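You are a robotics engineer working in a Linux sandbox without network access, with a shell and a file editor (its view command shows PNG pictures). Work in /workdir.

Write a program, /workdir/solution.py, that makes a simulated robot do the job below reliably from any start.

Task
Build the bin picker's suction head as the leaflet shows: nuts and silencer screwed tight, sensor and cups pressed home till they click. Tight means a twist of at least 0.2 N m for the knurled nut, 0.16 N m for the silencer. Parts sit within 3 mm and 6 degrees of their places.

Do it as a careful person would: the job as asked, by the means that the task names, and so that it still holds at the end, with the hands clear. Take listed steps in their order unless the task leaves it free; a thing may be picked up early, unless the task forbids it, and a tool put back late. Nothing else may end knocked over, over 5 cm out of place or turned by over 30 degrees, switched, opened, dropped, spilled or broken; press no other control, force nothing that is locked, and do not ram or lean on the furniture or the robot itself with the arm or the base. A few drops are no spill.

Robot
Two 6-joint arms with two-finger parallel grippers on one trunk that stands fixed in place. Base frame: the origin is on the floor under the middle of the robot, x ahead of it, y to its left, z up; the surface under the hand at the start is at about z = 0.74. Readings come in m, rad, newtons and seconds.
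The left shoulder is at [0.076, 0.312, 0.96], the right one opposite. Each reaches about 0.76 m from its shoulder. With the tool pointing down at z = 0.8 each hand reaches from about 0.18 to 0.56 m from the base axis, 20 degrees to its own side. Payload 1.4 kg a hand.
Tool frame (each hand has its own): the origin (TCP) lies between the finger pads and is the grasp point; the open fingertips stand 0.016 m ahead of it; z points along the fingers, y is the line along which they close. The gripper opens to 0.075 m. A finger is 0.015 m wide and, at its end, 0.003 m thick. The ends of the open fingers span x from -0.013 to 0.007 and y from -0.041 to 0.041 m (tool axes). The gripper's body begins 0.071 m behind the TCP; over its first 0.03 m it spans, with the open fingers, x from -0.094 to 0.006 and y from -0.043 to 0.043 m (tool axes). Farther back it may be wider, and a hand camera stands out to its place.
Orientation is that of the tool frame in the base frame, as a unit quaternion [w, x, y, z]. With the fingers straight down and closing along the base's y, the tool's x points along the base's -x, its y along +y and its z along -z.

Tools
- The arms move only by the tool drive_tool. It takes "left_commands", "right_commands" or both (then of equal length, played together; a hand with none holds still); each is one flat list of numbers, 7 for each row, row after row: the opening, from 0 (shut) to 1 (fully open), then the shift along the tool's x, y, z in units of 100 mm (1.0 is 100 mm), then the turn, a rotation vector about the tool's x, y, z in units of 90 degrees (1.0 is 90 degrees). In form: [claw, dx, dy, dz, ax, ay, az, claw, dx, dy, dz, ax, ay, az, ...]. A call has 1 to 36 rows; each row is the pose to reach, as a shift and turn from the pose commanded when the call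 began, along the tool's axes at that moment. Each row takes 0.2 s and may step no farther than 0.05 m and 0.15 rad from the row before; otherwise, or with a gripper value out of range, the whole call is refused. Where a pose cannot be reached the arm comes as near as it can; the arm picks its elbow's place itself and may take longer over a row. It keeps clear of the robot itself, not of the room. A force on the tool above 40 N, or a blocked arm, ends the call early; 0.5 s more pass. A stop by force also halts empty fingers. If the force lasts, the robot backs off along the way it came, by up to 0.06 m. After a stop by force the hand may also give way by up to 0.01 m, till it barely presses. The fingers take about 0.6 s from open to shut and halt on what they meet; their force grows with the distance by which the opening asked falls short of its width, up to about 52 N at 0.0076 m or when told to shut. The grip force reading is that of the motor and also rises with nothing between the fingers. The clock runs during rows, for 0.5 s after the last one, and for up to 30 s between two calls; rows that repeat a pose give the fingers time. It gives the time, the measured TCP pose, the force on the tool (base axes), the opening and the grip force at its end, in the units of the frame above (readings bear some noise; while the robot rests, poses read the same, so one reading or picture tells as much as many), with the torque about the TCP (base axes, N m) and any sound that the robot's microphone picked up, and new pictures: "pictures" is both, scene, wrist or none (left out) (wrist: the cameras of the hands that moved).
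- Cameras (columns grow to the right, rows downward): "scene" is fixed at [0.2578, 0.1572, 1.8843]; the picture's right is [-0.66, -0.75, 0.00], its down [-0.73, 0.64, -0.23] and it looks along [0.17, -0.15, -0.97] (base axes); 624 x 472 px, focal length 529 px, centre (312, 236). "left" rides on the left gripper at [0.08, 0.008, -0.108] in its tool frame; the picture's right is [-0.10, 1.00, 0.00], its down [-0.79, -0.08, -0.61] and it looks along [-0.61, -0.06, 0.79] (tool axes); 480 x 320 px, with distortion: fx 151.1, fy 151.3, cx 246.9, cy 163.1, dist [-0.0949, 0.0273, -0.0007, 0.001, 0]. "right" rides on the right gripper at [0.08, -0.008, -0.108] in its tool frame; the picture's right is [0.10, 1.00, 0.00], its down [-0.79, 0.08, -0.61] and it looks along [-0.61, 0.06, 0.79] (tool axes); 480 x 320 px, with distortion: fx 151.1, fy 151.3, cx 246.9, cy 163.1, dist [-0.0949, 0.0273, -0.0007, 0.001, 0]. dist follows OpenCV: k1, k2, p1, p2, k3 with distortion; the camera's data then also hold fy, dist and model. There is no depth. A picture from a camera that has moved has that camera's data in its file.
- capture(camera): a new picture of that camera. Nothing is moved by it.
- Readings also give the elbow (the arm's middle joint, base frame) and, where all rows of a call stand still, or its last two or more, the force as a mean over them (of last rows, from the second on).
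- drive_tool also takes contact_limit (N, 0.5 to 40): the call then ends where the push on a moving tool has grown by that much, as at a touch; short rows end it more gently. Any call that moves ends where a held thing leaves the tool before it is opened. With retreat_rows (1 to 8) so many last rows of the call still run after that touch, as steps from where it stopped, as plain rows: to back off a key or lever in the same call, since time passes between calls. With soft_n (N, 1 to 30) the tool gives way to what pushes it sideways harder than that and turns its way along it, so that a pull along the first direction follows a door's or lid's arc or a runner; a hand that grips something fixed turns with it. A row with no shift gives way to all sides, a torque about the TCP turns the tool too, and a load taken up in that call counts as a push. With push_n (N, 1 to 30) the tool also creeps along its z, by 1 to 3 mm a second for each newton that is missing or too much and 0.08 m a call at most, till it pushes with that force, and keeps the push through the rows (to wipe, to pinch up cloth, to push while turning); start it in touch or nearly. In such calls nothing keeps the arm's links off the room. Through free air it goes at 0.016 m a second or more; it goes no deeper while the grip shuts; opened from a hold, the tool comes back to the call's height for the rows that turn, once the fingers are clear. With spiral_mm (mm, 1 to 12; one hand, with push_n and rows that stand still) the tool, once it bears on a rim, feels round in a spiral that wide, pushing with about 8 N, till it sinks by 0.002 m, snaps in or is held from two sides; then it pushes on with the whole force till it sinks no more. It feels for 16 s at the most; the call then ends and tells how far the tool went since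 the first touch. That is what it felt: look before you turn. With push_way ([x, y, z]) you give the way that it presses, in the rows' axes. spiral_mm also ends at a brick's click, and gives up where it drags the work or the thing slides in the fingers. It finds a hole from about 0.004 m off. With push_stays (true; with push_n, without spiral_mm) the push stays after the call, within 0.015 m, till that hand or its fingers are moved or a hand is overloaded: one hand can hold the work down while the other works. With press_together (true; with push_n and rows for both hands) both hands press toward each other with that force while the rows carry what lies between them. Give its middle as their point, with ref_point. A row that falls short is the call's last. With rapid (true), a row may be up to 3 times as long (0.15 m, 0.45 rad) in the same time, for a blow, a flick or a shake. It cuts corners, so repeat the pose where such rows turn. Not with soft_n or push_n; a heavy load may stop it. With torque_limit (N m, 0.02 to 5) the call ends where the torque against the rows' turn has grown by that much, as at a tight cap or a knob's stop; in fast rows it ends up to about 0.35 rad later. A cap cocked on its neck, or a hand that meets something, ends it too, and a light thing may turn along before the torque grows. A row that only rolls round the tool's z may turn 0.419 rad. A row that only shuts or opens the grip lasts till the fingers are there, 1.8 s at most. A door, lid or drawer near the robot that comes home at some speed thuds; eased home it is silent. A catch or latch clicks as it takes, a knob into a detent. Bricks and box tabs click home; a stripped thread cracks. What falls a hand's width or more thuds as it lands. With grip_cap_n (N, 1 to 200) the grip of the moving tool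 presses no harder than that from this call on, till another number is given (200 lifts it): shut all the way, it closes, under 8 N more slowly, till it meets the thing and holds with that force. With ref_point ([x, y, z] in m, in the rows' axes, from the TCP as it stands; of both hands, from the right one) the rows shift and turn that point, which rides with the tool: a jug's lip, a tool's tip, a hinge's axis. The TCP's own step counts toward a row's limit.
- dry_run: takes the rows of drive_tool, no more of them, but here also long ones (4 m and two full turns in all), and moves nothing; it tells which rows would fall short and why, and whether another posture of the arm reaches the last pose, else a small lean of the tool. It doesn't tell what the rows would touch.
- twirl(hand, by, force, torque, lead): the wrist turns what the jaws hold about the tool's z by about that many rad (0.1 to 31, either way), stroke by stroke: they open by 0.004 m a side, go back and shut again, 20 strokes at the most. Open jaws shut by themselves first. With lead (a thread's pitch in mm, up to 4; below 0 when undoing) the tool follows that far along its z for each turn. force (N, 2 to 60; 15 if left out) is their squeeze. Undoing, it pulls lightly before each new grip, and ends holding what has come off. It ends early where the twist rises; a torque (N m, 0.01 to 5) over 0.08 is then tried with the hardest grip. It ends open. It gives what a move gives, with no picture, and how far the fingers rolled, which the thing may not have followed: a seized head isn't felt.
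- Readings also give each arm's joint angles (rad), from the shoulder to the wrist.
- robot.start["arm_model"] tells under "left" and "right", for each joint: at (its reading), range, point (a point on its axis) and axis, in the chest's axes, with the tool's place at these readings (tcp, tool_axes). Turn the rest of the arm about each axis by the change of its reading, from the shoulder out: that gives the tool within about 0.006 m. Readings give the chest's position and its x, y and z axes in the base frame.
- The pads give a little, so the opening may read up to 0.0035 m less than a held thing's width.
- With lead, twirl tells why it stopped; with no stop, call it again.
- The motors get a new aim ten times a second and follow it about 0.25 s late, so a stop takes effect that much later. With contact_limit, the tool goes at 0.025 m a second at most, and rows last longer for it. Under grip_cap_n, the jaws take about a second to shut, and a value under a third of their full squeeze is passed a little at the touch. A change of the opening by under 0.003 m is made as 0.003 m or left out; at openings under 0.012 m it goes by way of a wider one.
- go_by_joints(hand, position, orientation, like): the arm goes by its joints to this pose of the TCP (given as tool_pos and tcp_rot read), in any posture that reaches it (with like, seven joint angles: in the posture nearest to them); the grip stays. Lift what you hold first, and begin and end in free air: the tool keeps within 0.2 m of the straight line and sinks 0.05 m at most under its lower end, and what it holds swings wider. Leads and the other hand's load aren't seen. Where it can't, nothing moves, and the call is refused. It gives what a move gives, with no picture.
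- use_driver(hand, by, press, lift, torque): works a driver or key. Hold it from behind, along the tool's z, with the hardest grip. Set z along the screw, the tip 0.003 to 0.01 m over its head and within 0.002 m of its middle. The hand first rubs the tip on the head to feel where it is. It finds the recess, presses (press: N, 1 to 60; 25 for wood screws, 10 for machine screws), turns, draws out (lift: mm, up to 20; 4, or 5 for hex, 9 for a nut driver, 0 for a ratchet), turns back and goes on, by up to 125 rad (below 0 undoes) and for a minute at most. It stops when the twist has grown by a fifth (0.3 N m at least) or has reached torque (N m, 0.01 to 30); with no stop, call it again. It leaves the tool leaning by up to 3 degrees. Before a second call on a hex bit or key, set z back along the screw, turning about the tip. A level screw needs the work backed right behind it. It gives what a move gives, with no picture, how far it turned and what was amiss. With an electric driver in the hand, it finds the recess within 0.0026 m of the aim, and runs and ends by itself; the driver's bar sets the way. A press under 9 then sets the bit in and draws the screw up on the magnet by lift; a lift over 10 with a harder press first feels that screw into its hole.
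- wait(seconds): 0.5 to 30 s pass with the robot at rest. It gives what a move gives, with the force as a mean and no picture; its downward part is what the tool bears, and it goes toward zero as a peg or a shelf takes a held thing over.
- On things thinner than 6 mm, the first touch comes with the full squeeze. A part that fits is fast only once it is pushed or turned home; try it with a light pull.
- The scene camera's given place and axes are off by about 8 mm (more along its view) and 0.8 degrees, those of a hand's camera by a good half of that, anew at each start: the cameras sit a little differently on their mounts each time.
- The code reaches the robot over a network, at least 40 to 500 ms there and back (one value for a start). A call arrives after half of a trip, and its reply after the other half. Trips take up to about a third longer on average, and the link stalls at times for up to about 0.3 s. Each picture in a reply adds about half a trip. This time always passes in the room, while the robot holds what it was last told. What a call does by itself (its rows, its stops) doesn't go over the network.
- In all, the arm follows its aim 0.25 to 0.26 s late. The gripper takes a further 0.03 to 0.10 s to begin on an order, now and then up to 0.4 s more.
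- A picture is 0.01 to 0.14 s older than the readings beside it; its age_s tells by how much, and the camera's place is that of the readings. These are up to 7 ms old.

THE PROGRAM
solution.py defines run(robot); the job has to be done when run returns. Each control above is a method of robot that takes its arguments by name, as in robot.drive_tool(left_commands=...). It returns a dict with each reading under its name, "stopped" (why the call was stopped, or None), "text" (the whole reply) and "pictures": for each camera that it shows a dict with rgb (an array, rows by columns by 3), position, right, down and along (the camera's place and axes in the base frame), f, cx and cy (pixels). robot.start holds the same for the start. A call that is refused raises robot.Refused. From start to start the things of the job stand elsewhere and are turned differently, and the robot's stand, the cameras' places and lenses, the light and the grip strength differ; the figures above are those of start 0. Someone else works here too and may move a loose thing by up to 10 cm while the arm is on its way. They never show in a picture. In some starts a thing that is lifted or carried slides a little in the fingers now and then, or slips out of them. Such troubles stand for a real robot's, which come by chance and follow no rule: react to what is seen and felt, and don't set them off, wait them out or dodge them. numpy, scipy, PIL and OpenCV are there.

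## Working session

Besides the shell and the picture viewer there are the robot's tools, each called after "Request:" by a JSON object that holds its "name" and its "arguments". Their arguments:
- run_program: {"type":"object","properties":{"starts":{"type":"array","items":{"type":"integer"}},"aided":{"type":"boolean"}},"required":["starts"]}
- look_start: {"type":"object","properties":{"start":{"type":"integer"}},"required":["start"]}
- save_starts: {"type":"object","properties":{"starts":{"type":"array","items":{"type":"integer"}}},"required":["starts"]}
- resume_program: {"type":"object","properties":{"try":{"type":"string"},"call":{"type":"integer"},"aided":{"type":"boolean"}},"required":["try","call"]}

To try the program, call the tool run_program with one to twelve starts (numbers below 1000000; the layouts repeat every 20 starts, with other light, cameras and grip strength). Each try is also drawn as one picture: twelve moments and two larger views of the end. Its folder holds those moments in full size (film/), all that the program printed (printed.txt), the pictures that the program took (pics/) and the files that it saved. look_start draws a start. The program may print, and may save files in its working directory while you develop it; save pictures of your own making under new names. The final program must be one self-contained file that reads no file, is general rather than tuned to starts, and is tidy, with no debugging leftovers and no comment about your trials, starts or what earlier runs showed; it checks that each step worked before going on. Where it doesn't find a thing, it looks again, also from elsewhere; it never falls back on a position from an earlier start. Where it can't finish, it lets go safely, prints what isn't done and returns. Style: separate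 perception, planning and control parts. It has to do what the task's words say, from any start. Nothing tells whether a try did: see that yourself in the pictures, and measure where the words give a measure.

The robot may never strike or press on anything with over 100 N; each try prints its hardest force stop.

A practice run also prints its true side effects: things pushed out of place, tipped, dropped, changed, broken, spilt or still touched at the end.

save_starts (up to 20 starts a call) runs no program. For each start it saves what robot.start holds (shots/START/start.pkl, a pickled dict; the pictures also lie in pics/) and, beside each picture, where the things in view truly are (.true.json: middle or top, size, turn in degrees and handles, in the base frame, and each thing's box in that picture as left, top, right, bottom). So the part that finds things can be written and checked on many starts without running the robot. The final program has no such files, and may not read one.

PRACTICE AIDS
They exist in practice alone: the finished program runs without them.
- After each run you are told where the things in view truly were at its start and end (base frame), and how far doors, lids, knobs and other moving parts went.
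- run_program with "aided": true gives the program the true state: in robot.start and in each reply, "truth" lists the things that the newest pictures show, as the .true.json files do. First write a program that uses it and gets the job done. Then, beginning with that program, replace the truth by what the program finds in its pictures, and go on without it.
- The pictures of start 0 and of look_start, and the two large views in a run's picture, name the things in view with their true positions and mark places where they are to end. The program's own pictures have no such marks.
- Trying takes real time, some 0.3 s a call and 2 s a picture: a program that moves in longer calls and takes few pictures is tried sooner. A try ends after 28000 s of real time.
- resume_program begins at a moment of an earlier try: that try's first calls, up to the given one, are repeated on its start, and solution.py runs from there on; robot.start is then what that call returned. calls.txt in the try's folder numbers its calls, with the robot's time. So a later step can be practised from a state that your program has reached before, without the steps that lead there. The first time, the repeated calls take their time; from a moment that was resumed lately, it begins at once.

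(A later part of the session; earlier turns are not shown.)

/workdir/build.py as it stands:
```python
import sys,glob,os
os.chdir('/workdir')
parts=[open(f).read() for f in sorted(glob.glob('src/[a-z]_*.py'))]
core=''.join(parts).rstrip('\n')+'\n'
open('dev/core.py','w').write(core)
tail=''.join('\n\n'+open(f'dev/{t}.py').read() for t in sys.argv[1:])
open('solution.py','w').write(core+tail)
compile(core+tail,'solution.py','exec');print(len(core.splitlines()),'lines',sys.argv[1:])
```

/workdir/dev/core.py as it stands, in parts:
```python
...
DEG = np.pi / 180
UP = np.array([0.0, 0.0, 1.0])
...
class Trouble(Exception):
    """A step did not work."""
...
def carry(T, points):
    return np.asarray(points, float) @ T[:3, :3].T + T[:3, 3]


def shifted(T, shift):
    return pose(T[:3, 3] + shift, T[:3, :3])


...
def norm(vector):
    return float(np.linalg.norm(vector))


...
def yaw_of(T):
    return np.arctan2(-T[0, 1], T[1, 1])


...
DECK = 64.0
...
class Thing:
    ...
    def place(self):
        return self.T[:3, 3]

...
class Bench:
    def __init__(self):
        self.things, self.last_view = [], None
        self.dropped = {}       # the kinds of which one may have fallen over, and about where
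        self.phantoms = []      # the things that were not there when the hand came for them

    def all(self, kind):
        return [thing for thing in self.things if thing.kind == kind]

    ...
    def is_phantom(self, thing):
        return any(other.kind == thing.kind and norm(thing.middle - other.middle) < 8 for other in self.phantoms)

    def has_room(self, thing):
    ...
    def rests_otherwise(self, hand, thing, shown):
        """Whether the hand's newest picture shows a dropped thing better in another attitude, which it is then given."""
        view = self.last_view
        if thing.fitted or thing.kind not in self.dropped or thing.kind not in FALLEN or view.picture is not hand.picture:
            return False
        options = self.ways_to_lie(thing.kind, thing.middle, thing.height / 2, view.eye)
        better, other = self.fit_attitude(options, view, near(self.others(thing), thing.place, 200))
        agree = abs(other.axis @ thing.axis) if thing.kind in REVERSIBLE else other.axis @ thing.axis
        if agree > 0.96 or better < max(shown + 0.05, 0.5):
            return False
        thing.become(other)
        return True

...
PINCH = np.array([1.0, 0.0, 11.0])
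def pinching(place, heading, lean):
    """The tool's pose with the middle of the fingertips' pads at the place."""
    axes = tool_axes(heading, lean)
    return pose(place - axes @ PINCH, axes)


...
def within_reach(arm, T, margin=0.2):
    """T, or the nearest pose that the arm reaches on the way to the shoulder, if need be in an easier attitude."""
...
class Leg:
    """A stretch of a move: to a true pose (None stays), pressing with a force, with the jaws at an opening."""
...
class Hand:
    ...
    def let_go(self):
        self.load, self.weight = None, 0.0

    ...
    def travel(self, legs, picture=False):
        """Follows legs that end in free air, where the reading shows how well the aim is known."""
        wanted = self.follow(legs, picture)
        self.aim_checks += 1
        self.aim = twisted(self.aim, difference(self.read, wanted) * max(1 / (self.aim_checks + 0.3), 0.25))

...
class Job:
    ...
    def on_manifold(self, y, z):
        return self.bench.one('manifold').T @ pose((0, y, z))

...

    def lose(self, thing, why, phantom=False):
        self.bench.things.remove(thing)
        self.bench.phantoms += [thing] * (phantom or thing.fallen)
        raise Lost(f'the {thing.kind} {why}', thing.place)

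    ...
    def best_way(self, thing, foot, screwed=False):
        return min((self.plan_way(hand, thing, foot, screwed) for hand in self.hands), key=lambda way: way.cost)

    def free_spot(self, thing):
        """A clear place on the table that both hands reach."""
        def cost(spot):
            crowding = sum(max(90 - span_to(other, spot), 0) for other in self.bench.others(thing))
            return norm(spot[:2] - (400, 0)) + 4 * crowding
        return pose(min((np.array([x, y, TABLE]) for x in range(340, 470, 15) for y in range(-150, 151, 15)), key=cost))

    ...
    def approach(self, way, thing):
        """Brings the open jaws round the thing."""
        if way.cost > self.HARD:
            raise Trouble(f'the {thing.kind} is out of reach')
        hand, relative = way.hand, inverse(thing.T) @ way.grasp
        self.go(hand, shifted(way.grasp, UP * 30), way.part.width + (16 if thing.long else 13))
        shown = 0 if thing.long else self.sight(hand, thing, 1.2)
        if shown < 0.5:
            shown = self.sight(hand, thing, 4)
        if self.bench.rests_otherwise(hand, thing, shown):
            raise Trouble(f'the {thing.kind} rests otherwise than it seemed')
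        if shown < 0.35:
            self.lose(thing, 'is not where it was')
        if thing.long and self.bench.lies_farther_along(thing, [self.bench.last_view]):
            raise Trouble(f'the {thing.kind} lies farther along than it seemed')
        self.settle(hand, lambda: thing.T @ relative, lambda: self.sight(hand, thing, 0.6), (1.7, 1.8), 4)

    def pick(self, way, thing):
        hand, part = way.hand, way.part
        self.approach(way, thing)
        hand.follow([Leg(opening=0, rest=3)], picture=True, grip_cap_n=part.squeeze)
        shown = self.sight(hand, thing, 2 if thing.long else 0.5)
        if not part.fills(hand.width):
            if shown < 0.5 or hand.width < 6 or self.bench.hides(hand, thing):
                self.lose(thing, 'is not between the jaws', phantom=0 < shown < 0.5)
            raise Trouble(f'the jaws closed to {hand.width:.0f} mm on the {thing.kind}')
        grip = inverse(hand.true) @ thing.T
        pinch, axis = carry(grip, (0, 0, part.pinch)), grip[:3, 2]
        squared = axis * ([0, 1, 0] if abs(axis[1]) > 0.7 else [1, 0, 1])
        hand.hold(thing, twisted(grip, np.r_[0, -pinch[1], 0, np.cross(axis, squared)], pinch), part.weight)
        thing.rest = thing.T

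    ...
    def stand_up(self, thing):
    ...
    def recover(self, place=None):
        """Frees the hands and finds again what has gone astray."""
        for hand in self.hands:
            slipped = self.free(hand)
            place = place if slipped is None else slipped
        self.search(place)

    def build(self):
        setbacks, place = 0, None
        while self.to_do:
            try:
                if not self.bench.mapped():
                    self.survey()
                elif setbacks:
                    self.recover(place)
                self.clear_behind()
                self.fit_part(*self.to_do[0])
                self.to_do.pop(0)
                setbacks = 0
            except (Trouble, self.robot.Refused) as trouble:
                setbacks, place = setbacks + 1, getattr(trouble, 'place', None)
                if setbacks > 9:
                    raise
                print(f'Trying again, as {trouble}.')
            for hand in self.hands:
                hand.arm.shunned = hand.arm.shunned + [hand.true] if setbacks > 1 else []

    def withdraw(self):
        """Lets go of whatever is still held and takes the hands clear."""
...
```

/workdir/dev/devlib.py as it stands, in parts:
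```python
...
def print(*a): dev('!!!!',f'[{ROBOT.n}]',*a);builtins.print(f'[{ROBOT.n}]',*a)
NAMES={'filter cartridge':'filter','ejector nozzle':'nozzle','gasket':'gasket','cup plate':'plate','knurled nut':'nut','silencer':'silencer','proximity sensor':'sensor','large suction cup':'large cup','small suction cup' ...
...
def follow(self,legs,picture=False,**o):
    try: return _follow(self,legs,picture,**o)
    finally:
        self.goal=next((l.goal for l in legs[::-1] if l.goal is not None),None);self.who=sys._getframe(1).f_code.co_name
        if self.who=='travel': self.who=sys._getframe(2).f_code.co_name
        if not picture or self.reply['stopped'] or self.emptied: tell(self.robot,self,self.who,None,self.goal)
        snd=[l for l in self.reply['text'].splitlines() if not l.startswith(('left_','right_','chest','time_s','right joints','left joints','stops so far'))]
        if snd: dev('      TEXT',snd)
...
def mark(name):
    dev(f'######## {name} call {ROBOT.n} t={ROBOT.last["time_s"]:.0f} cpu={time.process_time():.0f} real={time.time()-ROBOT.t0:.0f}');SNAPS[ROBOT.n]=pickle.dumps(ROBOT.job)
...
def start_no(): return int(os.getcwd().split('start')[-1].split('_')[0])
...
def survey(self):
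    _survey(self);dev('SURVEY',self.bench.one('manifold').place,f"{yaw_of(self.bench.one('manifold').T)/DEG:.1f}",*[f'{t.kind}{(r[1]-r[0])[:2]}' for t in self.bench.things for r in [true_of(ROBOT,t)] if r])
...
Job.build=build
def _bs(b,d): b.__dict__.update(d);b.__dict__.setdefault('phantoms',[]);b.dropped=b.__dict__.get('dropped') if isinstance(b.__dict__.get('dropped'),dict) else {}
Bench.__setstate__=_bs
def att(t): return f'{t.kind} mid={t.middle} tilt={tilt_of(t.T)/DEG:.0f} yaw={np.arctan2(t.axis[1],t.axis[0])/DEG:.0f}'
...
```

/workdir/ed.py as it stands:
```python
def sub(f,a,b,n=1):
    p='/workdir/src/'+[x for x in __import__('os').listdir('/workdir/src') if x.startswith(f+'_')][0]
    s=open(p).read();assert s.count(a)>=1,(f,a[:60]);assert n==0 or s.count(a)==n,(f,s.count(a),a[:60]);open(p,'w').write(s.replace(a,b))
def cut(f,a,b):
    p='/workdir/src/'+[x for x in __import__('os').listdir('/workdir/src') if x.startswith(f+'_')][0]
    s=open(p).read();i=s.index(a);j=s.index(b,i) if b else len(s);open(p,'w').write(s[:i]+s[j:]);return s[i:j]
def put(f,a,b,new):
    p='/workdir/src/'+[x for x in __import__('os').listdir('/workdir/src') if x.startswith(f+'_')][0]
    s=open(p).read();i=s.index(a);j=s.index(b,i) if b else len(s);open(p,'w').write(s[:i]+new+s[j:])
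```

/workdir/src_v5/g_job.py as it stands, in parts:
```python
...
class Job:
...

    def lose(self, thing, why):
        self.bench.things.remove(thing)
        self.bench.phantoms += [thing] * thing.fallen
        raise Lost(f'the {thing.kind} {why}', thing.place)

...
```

View /workdir/v/c.png

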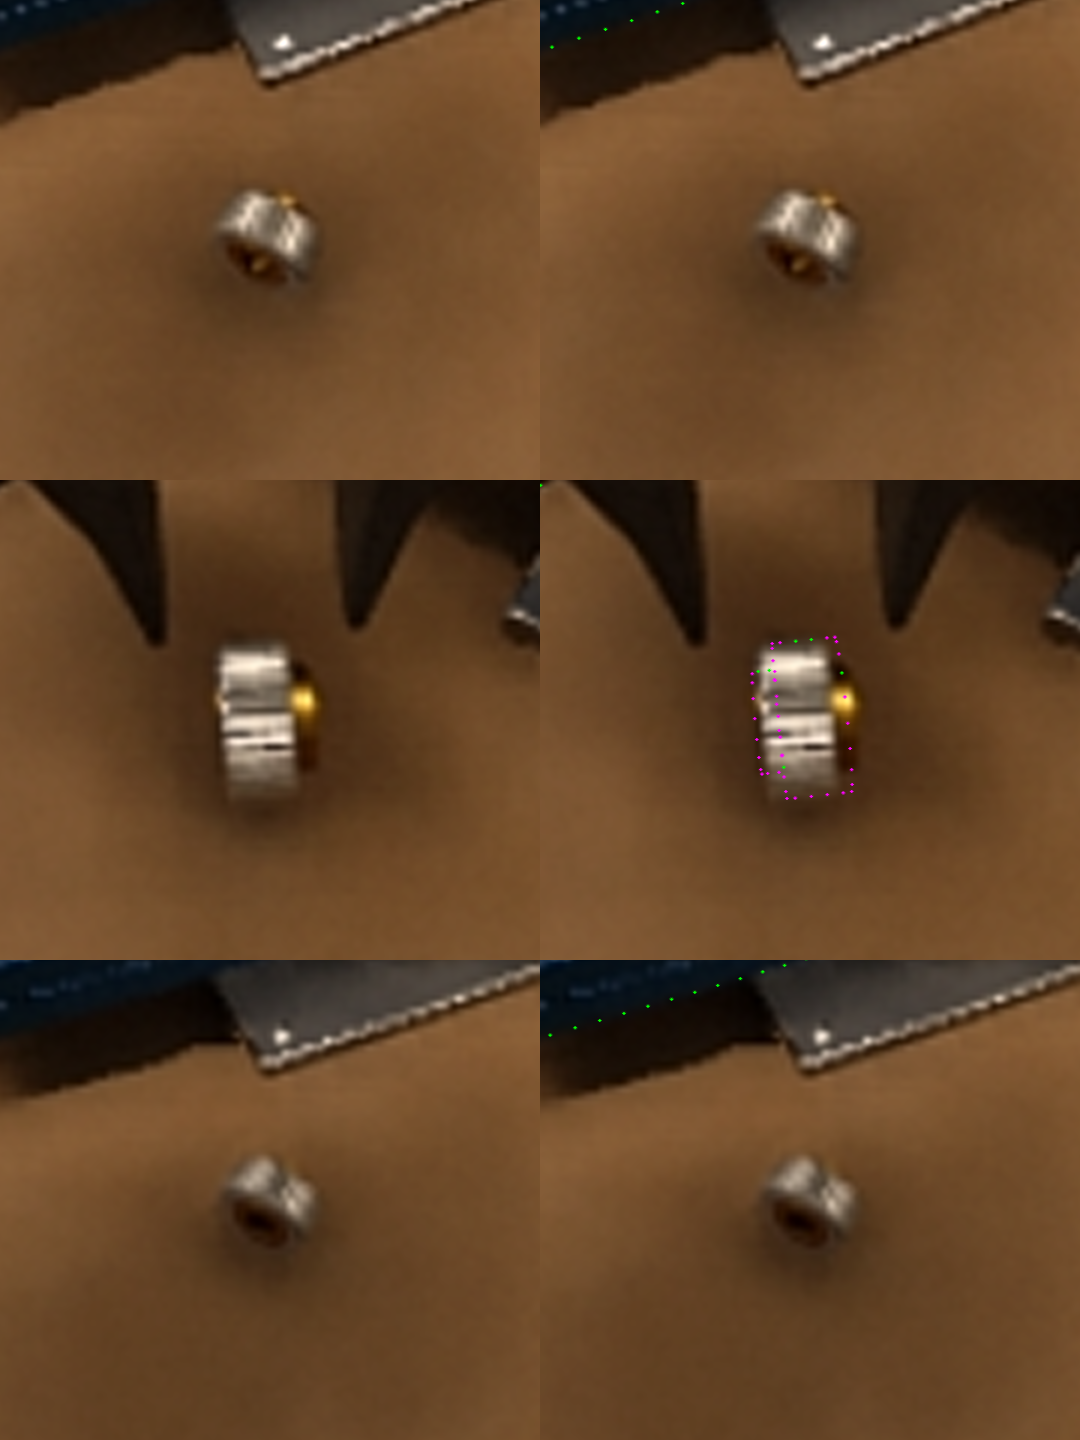

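```bash
cd /workdir; cat dev/x21.py; for f in runs/04[2-5]_start*/dev.txt; do awk -v f=$(basename $(dirname $f)) '/---- pick/{n=4;p=$0;s=""} n>0&&/ move q=/{match($0,/\] [a-z ]+:[0-9.-]+/); s=s substr($0,RSTART+1,RLENGTH-1); t=substr($0,index($0,"TRUE"))} n>0&&/attitude/{print f, s, "|", $0, t; n=0} {n--}' $f; done | sed 's/mid=\[[^]]*\]//; s/  */ /g' | cut -c1-200
```

```text
DROPS={0:('nut','silencer'),1:('sensor','silencer'),2:('filter','small cup'),3:('sensor','small cup')}
def drop(job,robot,kind,rng):
    B=job.bench;thing=B.all(kind)[-1 if kind=='filter' else 0];y=[y for k,y in LEAFLET if k==kind][0]
    way=job.best_way(thing,job.on_manifold(y,DECK));hand=way.hand
    job.pick(way,thing)
    up=shifted(hand.true,UP*rng.uniform(20,30));a=rng.uniform(0,2*np.pi);k={'silencer':0.9,'nut':0.9,'small cup':0.8,'large cup':0.8}.get(kind,0.4)
    tw=np.r_[rng.normal(0,6,2),0,np.cos(a)*k,np.sin(a)*k,0]
    T=within_reach(hand.arm,twisted(up,tw,carry(up,PINCH)),0.1)
    hand.travel([Leg(up,step=8),Leg(T,rest=1)]);place=thing.place;hand.let_go();B.things.remove(thing);B.dropped[kind]=place
    hand.follow([Leg(opening=75,rest=6),Leg(within_reach(hand.arm,shifted(T,UP*60)),rest=4)],picture=True)
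    return place
def states(robot,kind): return [((np.array(t['centre'])*1e3).round().tolist(),t['tilt']) for t in robot.truth if NAMES.get(t['name'])==kind and (t['tilt']>10 or kind not in ('filter',))]
def exp(robot):
    job=Job(robot);job.survey();rng=np.random.default_rng(start_no());B=job.bench
    for kind in DROPS[start_no()%4]:
        mark('drop '+kind);known=list(B.all(kind))
        try: place=drop(job,robot,kind,rng)
        except Trouble as e: print('drop failed',e);job.recover();continue
        for n in range(3):
            try:
                job.recover(place)
                if n==0: print(kind,'lies',states(robot,kind))
                thing=next(t for t in B.all(kind) if t not in known);print('found',att(thing))
                if thing.fallen: job.stand_up(thing)
                way=job.best_way(thing,job.free_spot(thing));job.approach(way,thing)
                way.hand.follow([Leg(shifted(way.hand.true,UP*40),rest=1)],picture=True)
                print(kind,'UP',states(robot,kind));break
            except Trouble as e: print('again',e);place=getattr(e,'place',None)
    job.withdraw()
043_start120 sensor:0.50 | attitude 0.38 sensor tilt=118 yaw=0 TRUE=[ 499 -353 758] 118/-23 e-t=[-6.4 0.6 0.8]
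043_start120 sensor:0.69 | attitude 0.65 sensor tilt=89 yaw=-20 TRUE=[ 411 -205 749] 90/-108 e-t=[-1.4 0.5 0.7]
043_start120 sensor:0.75 | attitude 0.75 sensor tilt=88 yaw=-15 TRUE=[ 405 -180 749] 90/-105 e-t=[-2.2 -0.2 0.3]
043_start120 sensor:0.58 | attitude 0.62 sensor tilt=89 yaw=1 TRUE=[ 403 -151 749] 90/-90 e-t=[-0.2 0.1 -0.8]
043_start120 sensor:0.67 | attitude 0.67 sensor tilt=89 yaw=-0 TRUE=[ 401 -153 749] 90/-91 e-t=[-0.9 -0.3 0.1]
043_start120 sensor:0.65 | attitude 0.71 sensor tilt=89 yaw=-1 TRUE=[ 403 -152 749] 90/-90 e-t=[0.2 0.0 -1.2]
043_start120 sensor:0.65 | attitude 0.69 sensor tilt=90 yaw=-2 TRUE=[ 403 -151 749] 90/-91 e-t=[0.7 -0.4 -1.1]
043_start120 sensor:0.60 | attitude 0.56 sensor tilt=89 yaw=-1 TRUE=[ 401 -153 749] 90/-91 e-t=[0.6 0.5 -1.4]
043_start120 sensor:0.58 | attitude 0.67 sensor tilt=90 yaw=2 TRUE=[ 402 -152 749] 90/-90 e-t=[0.0 -0.1 -1.1]
043_start120 sensor:0.62 | attitude 0.67 sensor tilt=89 yaw=-1 TRUE=[ 402 -152 749] 90/-90 e-t=[0.7 -0.4 -1.1]
043_start120 sensor:0.69 | attitude 0.79 sensor tilt=90 yaw=-0 TRUE=[ 404 -152 749] 90/-90 e-t=[-0.7 -0.4 -0.9]
043_start120 sensor:0.83 | attitude 0.83 sensor tilt=90 yaw=-2 TRUE=[ 402 -152 749] 90/-91 e-t=[0.3 -0.3 -1.1]
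043_start120 sensor:0.65 | attitude 0.65 sensor tilt=90 yaw=-2 TRUE=[ 404 -151 749] 90/-91 e-t=[0.0 0.3 -0.9]
043_start120 sensor:0.69 | attitude 0.71 sensor tilt=89 yaw=-1 TRUE=[ 402 -152 749] 90/-91 e-t=[-1.7 -0.9 0.3]
043_start120 sensor:0.60 | attitude 0.73 sensor tilt=90 yaw=-1 TRUE=[ 404 -151 749] 90/-90 e-t=[0.0 -0.7 -1.1]
043_start120 sensor:0.58 | attitude 0.65 sensor tilt=89 yaw=1 TRUE=[ 402 -152 749] 90/-90 e-t=[0.2 -0.4 -1.2]
043_start120 sensor:0.75 | attitude 0.77 sensor tilt=90 yaw=-1 TRUE=[ 404 -151 749] 90/-91 e-t=[-2.0 -0.7 0.4]
043_start120 sensor:0.77 | attitude 0.75 sensor tilt=90 yaw=-1 TRUE=[ 403 -153 749] 90/-90 e-t=[-1.8 -0.2 0.4]
043_start120 sensor:0.60 | attitude 0.67 sensor tilt=90 yaw=-1 TRUE=[ 404 -153 749] 90/-91 e-t=[-0.1 -0.1 -1.1]
043_start120 sensor:0.67 | attitude 0.65 sensor tilt=89 yaw=1 TRUE=[ 402 -152 749] 90/-90 e-t=[0.2 -0.1 -1.4]
043_start120 sensor:0.71 | attitude 0.73 sensor tilt=89 yaw=-2 TRUE=[ 403 -152 749] 90/-90 e-t=[-0.1 0.2 -1.1]
043_start120 sensor:0.65 | attitude 0.71 sensor tilt=89 yaw=1 TRUE=[ 403 -153 749] 90/-90 e-t=[-1.4 -0.4 0.1]
043_start120 sensor:0.62 | attitude 0.67 sensor tilt=89 yaw=1 TRUE=[ 404 -152 749] 90/-91 e-t=[-1.9 -0.3 0.1]
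043_start120 sensor:0.69 | attitude 0.75 sensor tilt=89 yaw=-2 TRUE=[ 406 -151 749] 90/-90 e-t=[0.1 -0.4 -1.0]
043_start120 sensor:0.71 | attitude 0.71 sensor tilt=89 yaw=-2 TRUE=[ 402 -152 749] 90/-90 e-t=[0.5 -0.3 -1.2]
043_start120 sensor:0.75 | attitude 0.75 sensor tilt=89 yaw=0 TRUE=[ 404 -152 749] 90/-90 e-t=[-1.5 -0.8 0.4]
043_start120 sensor:0.67 | attitude 0.71 sensor tilt=90 yaw=-3 TRUE=[ 406 -148 749] 90/-90 e-t=[-1.5 -1.1 0.2]
043_start120 sensor:0.62 | attitude 0.69 sensor tilt=89 yaw=1 TRUE=[ 405 -156 749] 90/-90 e-t=[-2.4 0.2 0.3]
043_start120 sensor:0.62 | attitude 0.62 sensor tilt=89 yaw=1 TRUE=[ 404 -152 749] 90/-91 e-t=[0.0 -1.5 -1.2]
043_start120 sensor:0.69 | attitude 0.69 sensor tilt=89 yaw=-0 TRUE=[ 401 -153 749] 90/-90 e-t=[-0.3 -0.1 -0.8]
043_start120 sensor:0.67 | attitude 0.69 sensor tilt=89 yaw=-3 TRUE=[ 402 -153 749] 90/-91 e-t=[-0.2 -0.4 -1.2]
043_start120 sensor:0.65 | attitude 0.67 sensor tilt=90 yaw=-3 TRUE=[ 404 -151 749] 90/-91 e-t=[-1.8 -0.2 0.0]
043_start121 nozzle:0.67 | attitude 0.69 nozzle tilt=93 yaw=-151 TRUE=[ 396 -145 747] 90/-59 e-t=[-0.5 0.5 -0.6]
043_start122 filter:0.76 | attitude 0.76 filter tilt=90 yaw=30 TRUE=[ 357 -347 749] 90/120 e-t=[-0.4 -0.5 -0.5]
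043_start122 filter:0.78 | attitude 0.78 filter tilt=90 yaw=-20 TRUE=[ 401 -197 749] 90/71 e-t=[0.3 -1.5 -0.8]
043_start122 filter:0.78 | attitude 0.79 filter tilt=90 yaw=-6 TRUE=[ 400 -173 749] 90/85 e-t=[0.7 -0.8 -0.7]
043_start122 filter:0.74 | attitude 0.76 filter tilt=90 yaw=-1 TRUE=[ 401 -149 749] 90/88 e-t=[0.4 -1.4 -0.7]
043_start122 filter:0.76 | attitude 0.78 filter tilt=90 yaw=-2 TRUE=[ 399 -148 749] 90/88 e-t=[0.3 -1.5 -0.7]
043_start122 filter:0.78 | attitude 0.78 filter tilt=90 yaw=-1 TRUE=[ 403 -149 749] 90/88 e-t=[-0.1 -0.5 -0.8]
043_start122 filter:0.81 | attitude 0.81 filter tilt=90 yaw=-2 TRUE=[ 400 -150 749] 90/89 e-t=[0.4 -1.0 -0.6]
043_start122 filter:0.72 | attitude 0.71 filter tilt=90 yaw=0 TRUE=[ 394 -150 749] 90/91 e-t=[0.1 -0.9 -0.8]
043_start122 filter:0.83 | attitude 0.83 filter tilt=91 yaw=-2 TRUE=[ 402 -148 749] 90/89 e-t=[0.5 -1.1 -0.7]
043_start122 filter:0.72 | attitude 0.71 filter tilt=90 yaw=-1 TRUE=[ 399 -149 749] 90/88 e-t=[-0.1 -1.5 -0.9]
043_start122 filter:0.76 | attitude 0.78 filter tilt=91 yaw=-2 TRUE=[ 400 -149 749] 90/89 e-t=[0.8 -1.4 -0.8]
043_start122 filter:0.74 | attitude 0.74 filter tilt=90 yaw=-2 TRUE=[ 404 -148 749] 90/88 e-t=[-0.3 -1.5 -0.6]
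043_start122 filter:0.72 | attitude 0.72 filter tilt=90 yaw=-1 TRUE=[ 401 -150 749] 90/89 e-t=[0.1 -1.6 -0.7]
043_start122 filter:0.74 | attitude 0.72 filter tilt=91 yaw=-2 TRUE=[ 403 -149 749] 90/88 e-t=[0.6 -0.5 -0.8]
043_start122 filter:0.76 | attitude 0.76 filter tilt=91 yaw=-2 TRUE=[ 402 -149 749] 90/88 e-t=[0.3 -1.2 -0.8]
043_start122 filter:0.74 | attitude 0.72 filter tilt=90 yaw=-2 TRUE=[ 402 -149 749] 90/88 e-t=[-0.4 -0.9 -0.6]
043_start122 filter:0.74 | attitude 0.72 filter tilt=90 yaw=-1 TRUE=[ 400 -150 749] 90/88 e-t=[0.6 -1.2 -0.9]
043_start122 filter:0.76 | attitude 0.76 filter tilt=90 yaw=-1 TRUE=[ 402 -148 749] 90/88 e-t=[-0.1 -0.6 -0.8]
043_start122 filter:0.76 | attitude 0.76 filter tilt=90 yaw=-2 TRUE=[ 402 -149 749] 90/89 e-t=[-0.1 -1.0 -0.7]
043_start122 filter:0.67 | attitude 0.67 filter tilt=90 yaw=-1 TRUE=[ 401 -149 749] 90/88 e-t=[0.2 -0.9 -0.8]
043_start122 filter:0.72 | attitude 0.74 filter tilt=90 yaw=179 TRUE=[ 401 -148 749] 90/89 e-t=[0.3 -0.9 -0.7]
043_start122 filter:0.79 | attitude 0.74 filter tilt=91 yaw=-2 TRUE=[ 404 -150 749] 90/88 e-t=[0.0 -0.9 -0.7]
043_start122 filter:0.72 | attitude 0.74 filter tilt=90 yaw=-2 TRUE=[ 402 -148 749] 90/89 e-t=[0.1 -0.7 -0.8]
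043_start122 filter:0.76 | attitude 0.72 filter tilt=91 yaw=-2 TRUE=[ 404 -150 749] 90/88 e-t=[-0.2 -0.7 -0.6]
043_start122 filter:0.79 | attitude 0.79 filter tilt=91 yaw=-2 TRUE=[ 401 -150 749] 90/88 e-t=[0.7 -1.2 -0.8]
043_start122 filter:0.76 | attitude 0.76 filter tilt=90 yaw=-1 TRUE=[ 399 -149 749] 90/88 e-t=[0.2 -1.2 -0.9]
043_start122 filter:0.78 | attitude 0.78 filter tilt=90 yaw=-3 TRUE=[ 402 -149 749] 90/88 e-t=[0.8 -1.1 -0.7]
043_start122 filter:0.72 | attitude 0.72 filter tilt=90 yaw=-1 TRUE=[ 401 -149 749] 90/88 e-t=[0.4 -1.3 -0.6]
043_start122 filter:0.78 | attitude 0.78 filter tilt=90 yaw=-1 TRUE=[ 402 -150 749] 90/89 e-t=[0.4 -0.8 -0.7]
043_start122 filter:0.76 | attitude 0.74 filter tilt=91 yaw=-2 TRUE=[ 399 -150 749] 90/88 e-t=[0.5 -1.3 -0.9]
043_start122 filter:0.78 | attitude 0.78 filter tilt=90 yaw=179 TRUE=[ 403 -149 749] 90/88 e-t=[0.4 -1.1 -0.8]
043_start122 filter:0.71 | attitude 0.71 filter tilt=90 yaw=-1 TRUE=[ 398 -150 749] 90/89 e-t=[0.5 -0.7 -0.8]
044_start120 sensor:0.38 sensor:0.48 | attitude 0.65 sensor tilt=91 yaw=-43 TRUE=[ 528 -328 749] 90/45 e-t=[7.6 2.0 -0.3]
044_start120 sensor:0.74 | attitude 0.79 sensor tilt=90 yaw=-44 TRUE=[ 528 -328 749] 90/45 e-t=[0.7 -0.5 0.4]
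044_start120 sensor:0.59 | attitude 0.29 sensor tilt=89 yaw=-83 TRUE=[ 375 -101 749] 90/149 e-t=[0.2 2.7 -0.2]
044_start120 nut:0.86 | attitude 0.40 nut tilt=90 yaw=-158 TRUE=[535 240 754] 90/-146 e-t=[0.7 -0.0 -0.2]
044_start120 nut:0.63 | attitude 0.67 nut tilt=89 yaw=-75 TRUE=[406 76 753] 90/-168 e-t=[-0.1 -0.4 0.1]
044_start122 filter:0.71 | attitude 0.67 filter tilt=90 yaw=25 TRUE=[ 385 -245 749] 90/115 e-t=[-0.0 -0.4 -0.4]
044_start122 filter:0.71 | attitude 0.71 filter tilt=90 yaw=75 TRUE=[ 343 -246 749] 90/165 e-t=[-3.2 -2.0 0.2]
044_start122 filter:0.81 | attitude 0.86 filter tilt=179 yaw=-172 TRUE=[352 53 753] 180/-112 e-t=[-1.6 0.5 -0.2]
044_start122 filter:0.75 | attitude 0.75 filter tilt=90 yaw=-146 TRUE=[349 56 749] 90/-56 e-t=[-0.7 1.7 -0.0]
044_start122 filter:0.79 | attitude 0.84 filter tilt=178 yaw=-175 TRUE=[348 52 753] 0/-3 e-t=[-2.2 1.7 0.1]
044_start122 filter:0.62 | attitude 0.70 filter tilt=90 yaw=-148 TRUE=[346 52 749] 90/-56 e-t=[-1.7 0.8 -0.4]
044_start122 filter:0.71 | attitude 0.71 filter tilt=90 yaw=35 TRUE=[346 52 749] 90/-56 e-t=[-1.0 1.2 0.1]
044_start122 filter:0.79 | attitude 0.88 filter tilt=179 yaw=-132 TRUE=[347 53 753] 180/-109 e-t=[-1.9 0.5 -0.0]
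044_start122 filter:0.73 | attitude 0.75 filter tilt=89 yaw=33 TRUE=[352 52 749] 90/-57 e-t=[0.0 1.0 -0.1]
044_start122 filter:0.76 | attitude 0.81 filter tilt=179 yaw=-139 TRUE=[349 51 753] 0/-22 e-t=[-1.3 1.3 -0.1]
044_start125 nozzle:0.59 | attitude 0.63 nozzle tilt=89 yaw=93 TRUE=[ 475 -209 758] 90/-180 e-t=[-0.6 -3.0 1.3]
044_start126 small cup:0.31 small cup:0.39 | attitude 0.49 small cup tilt=89 yaw=-117 TRUE=[470 317 765] 27/-103 e-t=[4.8 1.5 -6.1]
044_start126 small cup:0.10 small cup:0.13 | attitude 0.54 small cup tilt=0 yaw=0 TRUE=[481 318 763] 0/-99 e-t=[-6.2 0.5 -4.1]
044_start127 large cup:0.39 large cup:0.59 | attitude 0.54 large cup tilt=90 yaw=-164 TRUE=[476 340 763] 88/-119 e-t=[14.3 -4.1 1.7]
044_start127 large cup:0.56 | attitude 0.56 large cup tilt=179 yaw=118 TRUE=[337 180 802] 88/-87 e-t=[14.9 -6.5 -45.3]
044_start127 large cup:0.91 | attitude 0.89 large cup tilt=89 yaw=136 TRUE=[ 350 -130 757] 88/-131 e-t=[-2.7 -0.9 0.9]
045_start108 silencer:0.95 | attitude 1.00 silencer tilt=89 yaw=116 TRUE=[303 79 756] 90/-153 e-t=[-0.7 -2.2 0.4]
045_start108 silencer:0.64 | attitude 1.00 silencer tilt=90 yaw=-63 TRUE=[303 79 756] 90/-153 e-t=[-3.1 1.7 -0.0]
045_start108 silencer:1.00 | attitude 1.00 silencer tilt=89 yaw=117 TRUE=[303 79 756] 90/-153 e-t=[-1.5 -1.7 -0.4]
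045_start122 filter:0.78 | attitude 0.78 filter tilt=89 yaw=5 TRUE=[ 382 -357 749] 90/96 e-t=[0.7 -2.1 0.1]
045_start122 small cup:0.24 small cup:0.29 | attitude 0.55 small cup tilt=90 yaw=-80 TRUE=[534 404 753] 88/25 e-t=[0.6 0.3 0.8]
045_start122 small cup:0.61 | attitude 0.62 small cup tilt=91 yaw=-71 TRUE=[534 404 753] 88/25 e-t=[-2.2 -0.1 1.0]
045_start122 small cup:0.56 | attitude 1.00 small cup tilt=90 yaw=-142 TRUE=[401 252 753] 88/-51 e-t=[3.9 4.1 -0.8]
045_start128 silencer:0.95 | attitude 0.98 silencer tilt=90 yaw=101 TRUE=[443 -2 756] 90/12 e-t=[0.7 -0.6 -0.5]
045_start129 sensor:0.55 | attitude 0.55 sensor tilt=104 yaw=0 TRUE=[ 489 -344 761] 90/-93 e-t=[8.3 -0.2 -3.4]
045_start131 sensor:0.68 | attitude 0.78 sensor tilt=90 yaw=-142 TRUE=[ 378 -231 749] 90/-53 e-t=[-3.9 -0.6 0.8]
045_start131 small cup:0.83 | attitude 0.57 small cup tilt=179 yaw=-54 TRUE=[530 331 757] 180/-60 e-t=[0.2 1.0 -0.0]
045_start131 small cup:0.90 | attitude 1.00 small cup tilt=89 yaw=-138 TRUE=[361 176 753] 88/-57 e-t=[-1.9 1.2 0.3]
```

```bash
cd /workdir; cat > /tmp/e.py <<'E'
import sys;sys.path.insert(0,'/workdir')
from ed import *
sub('d',"self.phantoms = []      # the things that were not there when the hand came for them","self.misses = []        # the things that were not to be had when the hand came for them")
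sub('d','''        return any(other.kind == thing.kind and norm(thing.middle - other.middle) < 8 for other in self.phantoms)
''','''        """Whether the hand has twice come in vain for such a thing at that place."""
        return sum(other.kind == thing.kind and norm(thing.middle - other.middle) < 10 for other in self.misses) > 1
''')
sub('d','''        self.phantoms = []
''','''        self.misses = []
''')
sub('d',"better < max(shown + 0.05, 0.5)","better < max(shown + 0.05, 0.4)")
sub('g','''    def lose(self, thing, why, phantom=False):
        self.bench.things.remove(thing)
        self.bench.phantoms += [thing] * (phantom or thing.fallen)
''','''    def lose(self, thing, why):
        self.bench.things.remove(thing)
        self.bench.misses.append(thing)
''')
sub('g',", phantom=0 < shown < 0.5)",")")
sub('g','''        if way.cost > self.HARD:
            raise Trouble(f'the {thing.kind} is out of reach')
''','''        if way.cost > self.HARD:
            self.lose(thing, 'is out of reach')
''')
sub('g',"if shown < 0.35:","if shown < (0.3 if thing.fallen else 0.35):")
sub('g',"if setbacks > 9:","if setbacks > 12:")
E
python3 /tmp/e.py; sed -i "s/setdefault('phantoms',\[\])/setdefault('misses',[])/" dev/devlib.py; grep -n "phantoms" src/* dev/devlib.py
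cat > dev/x22.py <<'E'
def drop(job,robot,thing,rng):
    B=job.bench;kind=thing.kind
    way=job.best_way(thing,job.on_manifold(104,DECK),True);hand=way.hand
    job.pick(way,thing)
    p=carry(hand.true,PINCH);h=yaw_of(hand.true)
    if p[0]>450: p[0]=450
    up=pinching(p+UP*rng.uniform(25,40),h,way.lean)
    T=within_reach(hand.arm,pinching(carry(up,PINCH),h,way.lean-rng.uniform(50,75)*DEG),0.1)
    hand.travel([Leg(shifted(hand.true,UP*25),step=8),Leg(up),Leg(T,rest=1)]);place=thing.place;hand.let_go();B.things.remove(thing);B.dropped[kind]=place
    hand.follow([Leg(opening=75,rest=6),Leg(within_reach(hand.arm,shifted(up,UP*40)),rest=4)],picture=True)
    return place
def states(robot,kind): return [((np.array(t['centre'])*1e3).round().astype(int).tolist(),t['tilt']) for t in robot.truth if NAMES.get(t['name'])==kind]
def exp(robot):
    job=Job(robot);job.survey();rng=np.random.default_rng(start_no());B=job.bench;kind='nut'
    for k in range(4):
        thing=min(B.all(kind),key=lambda t:norm(t.place-(430,100,740)))
        mark('drop '+kind);known=list(B.all(kind))
        try: place=drop(job,robot,thing,rng)
        except Trouble as e: print('drop failed',e);job.recover();continue
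        for n in range(6):
            try:
                job.recover(place)
                if n==0: print('lies',states(robot,kind))
                thing=next(t for t in B.all(kind) if t not in known);print('found',att(thing))
                if thing.fallen: job.stand_up(thing)
                way=job.best_way(thing,job.free_spot(thing));job.approach(way,thing)
                way.hand.follow([Leg(shifted(way.hand.true,UP*40),rest=1)],picture=True)
                print('UP',states(robot,kind));break
            except Trouble as e:
                print('again',e);place=getattr(e,'place',None)
                if 'cannot be found' in str(e): job.withdraw();return
        else: break
    job.withdraw()
E
python3 build.py devlib x22
```

```text
1918 lines ['devlib', 'x22']
```

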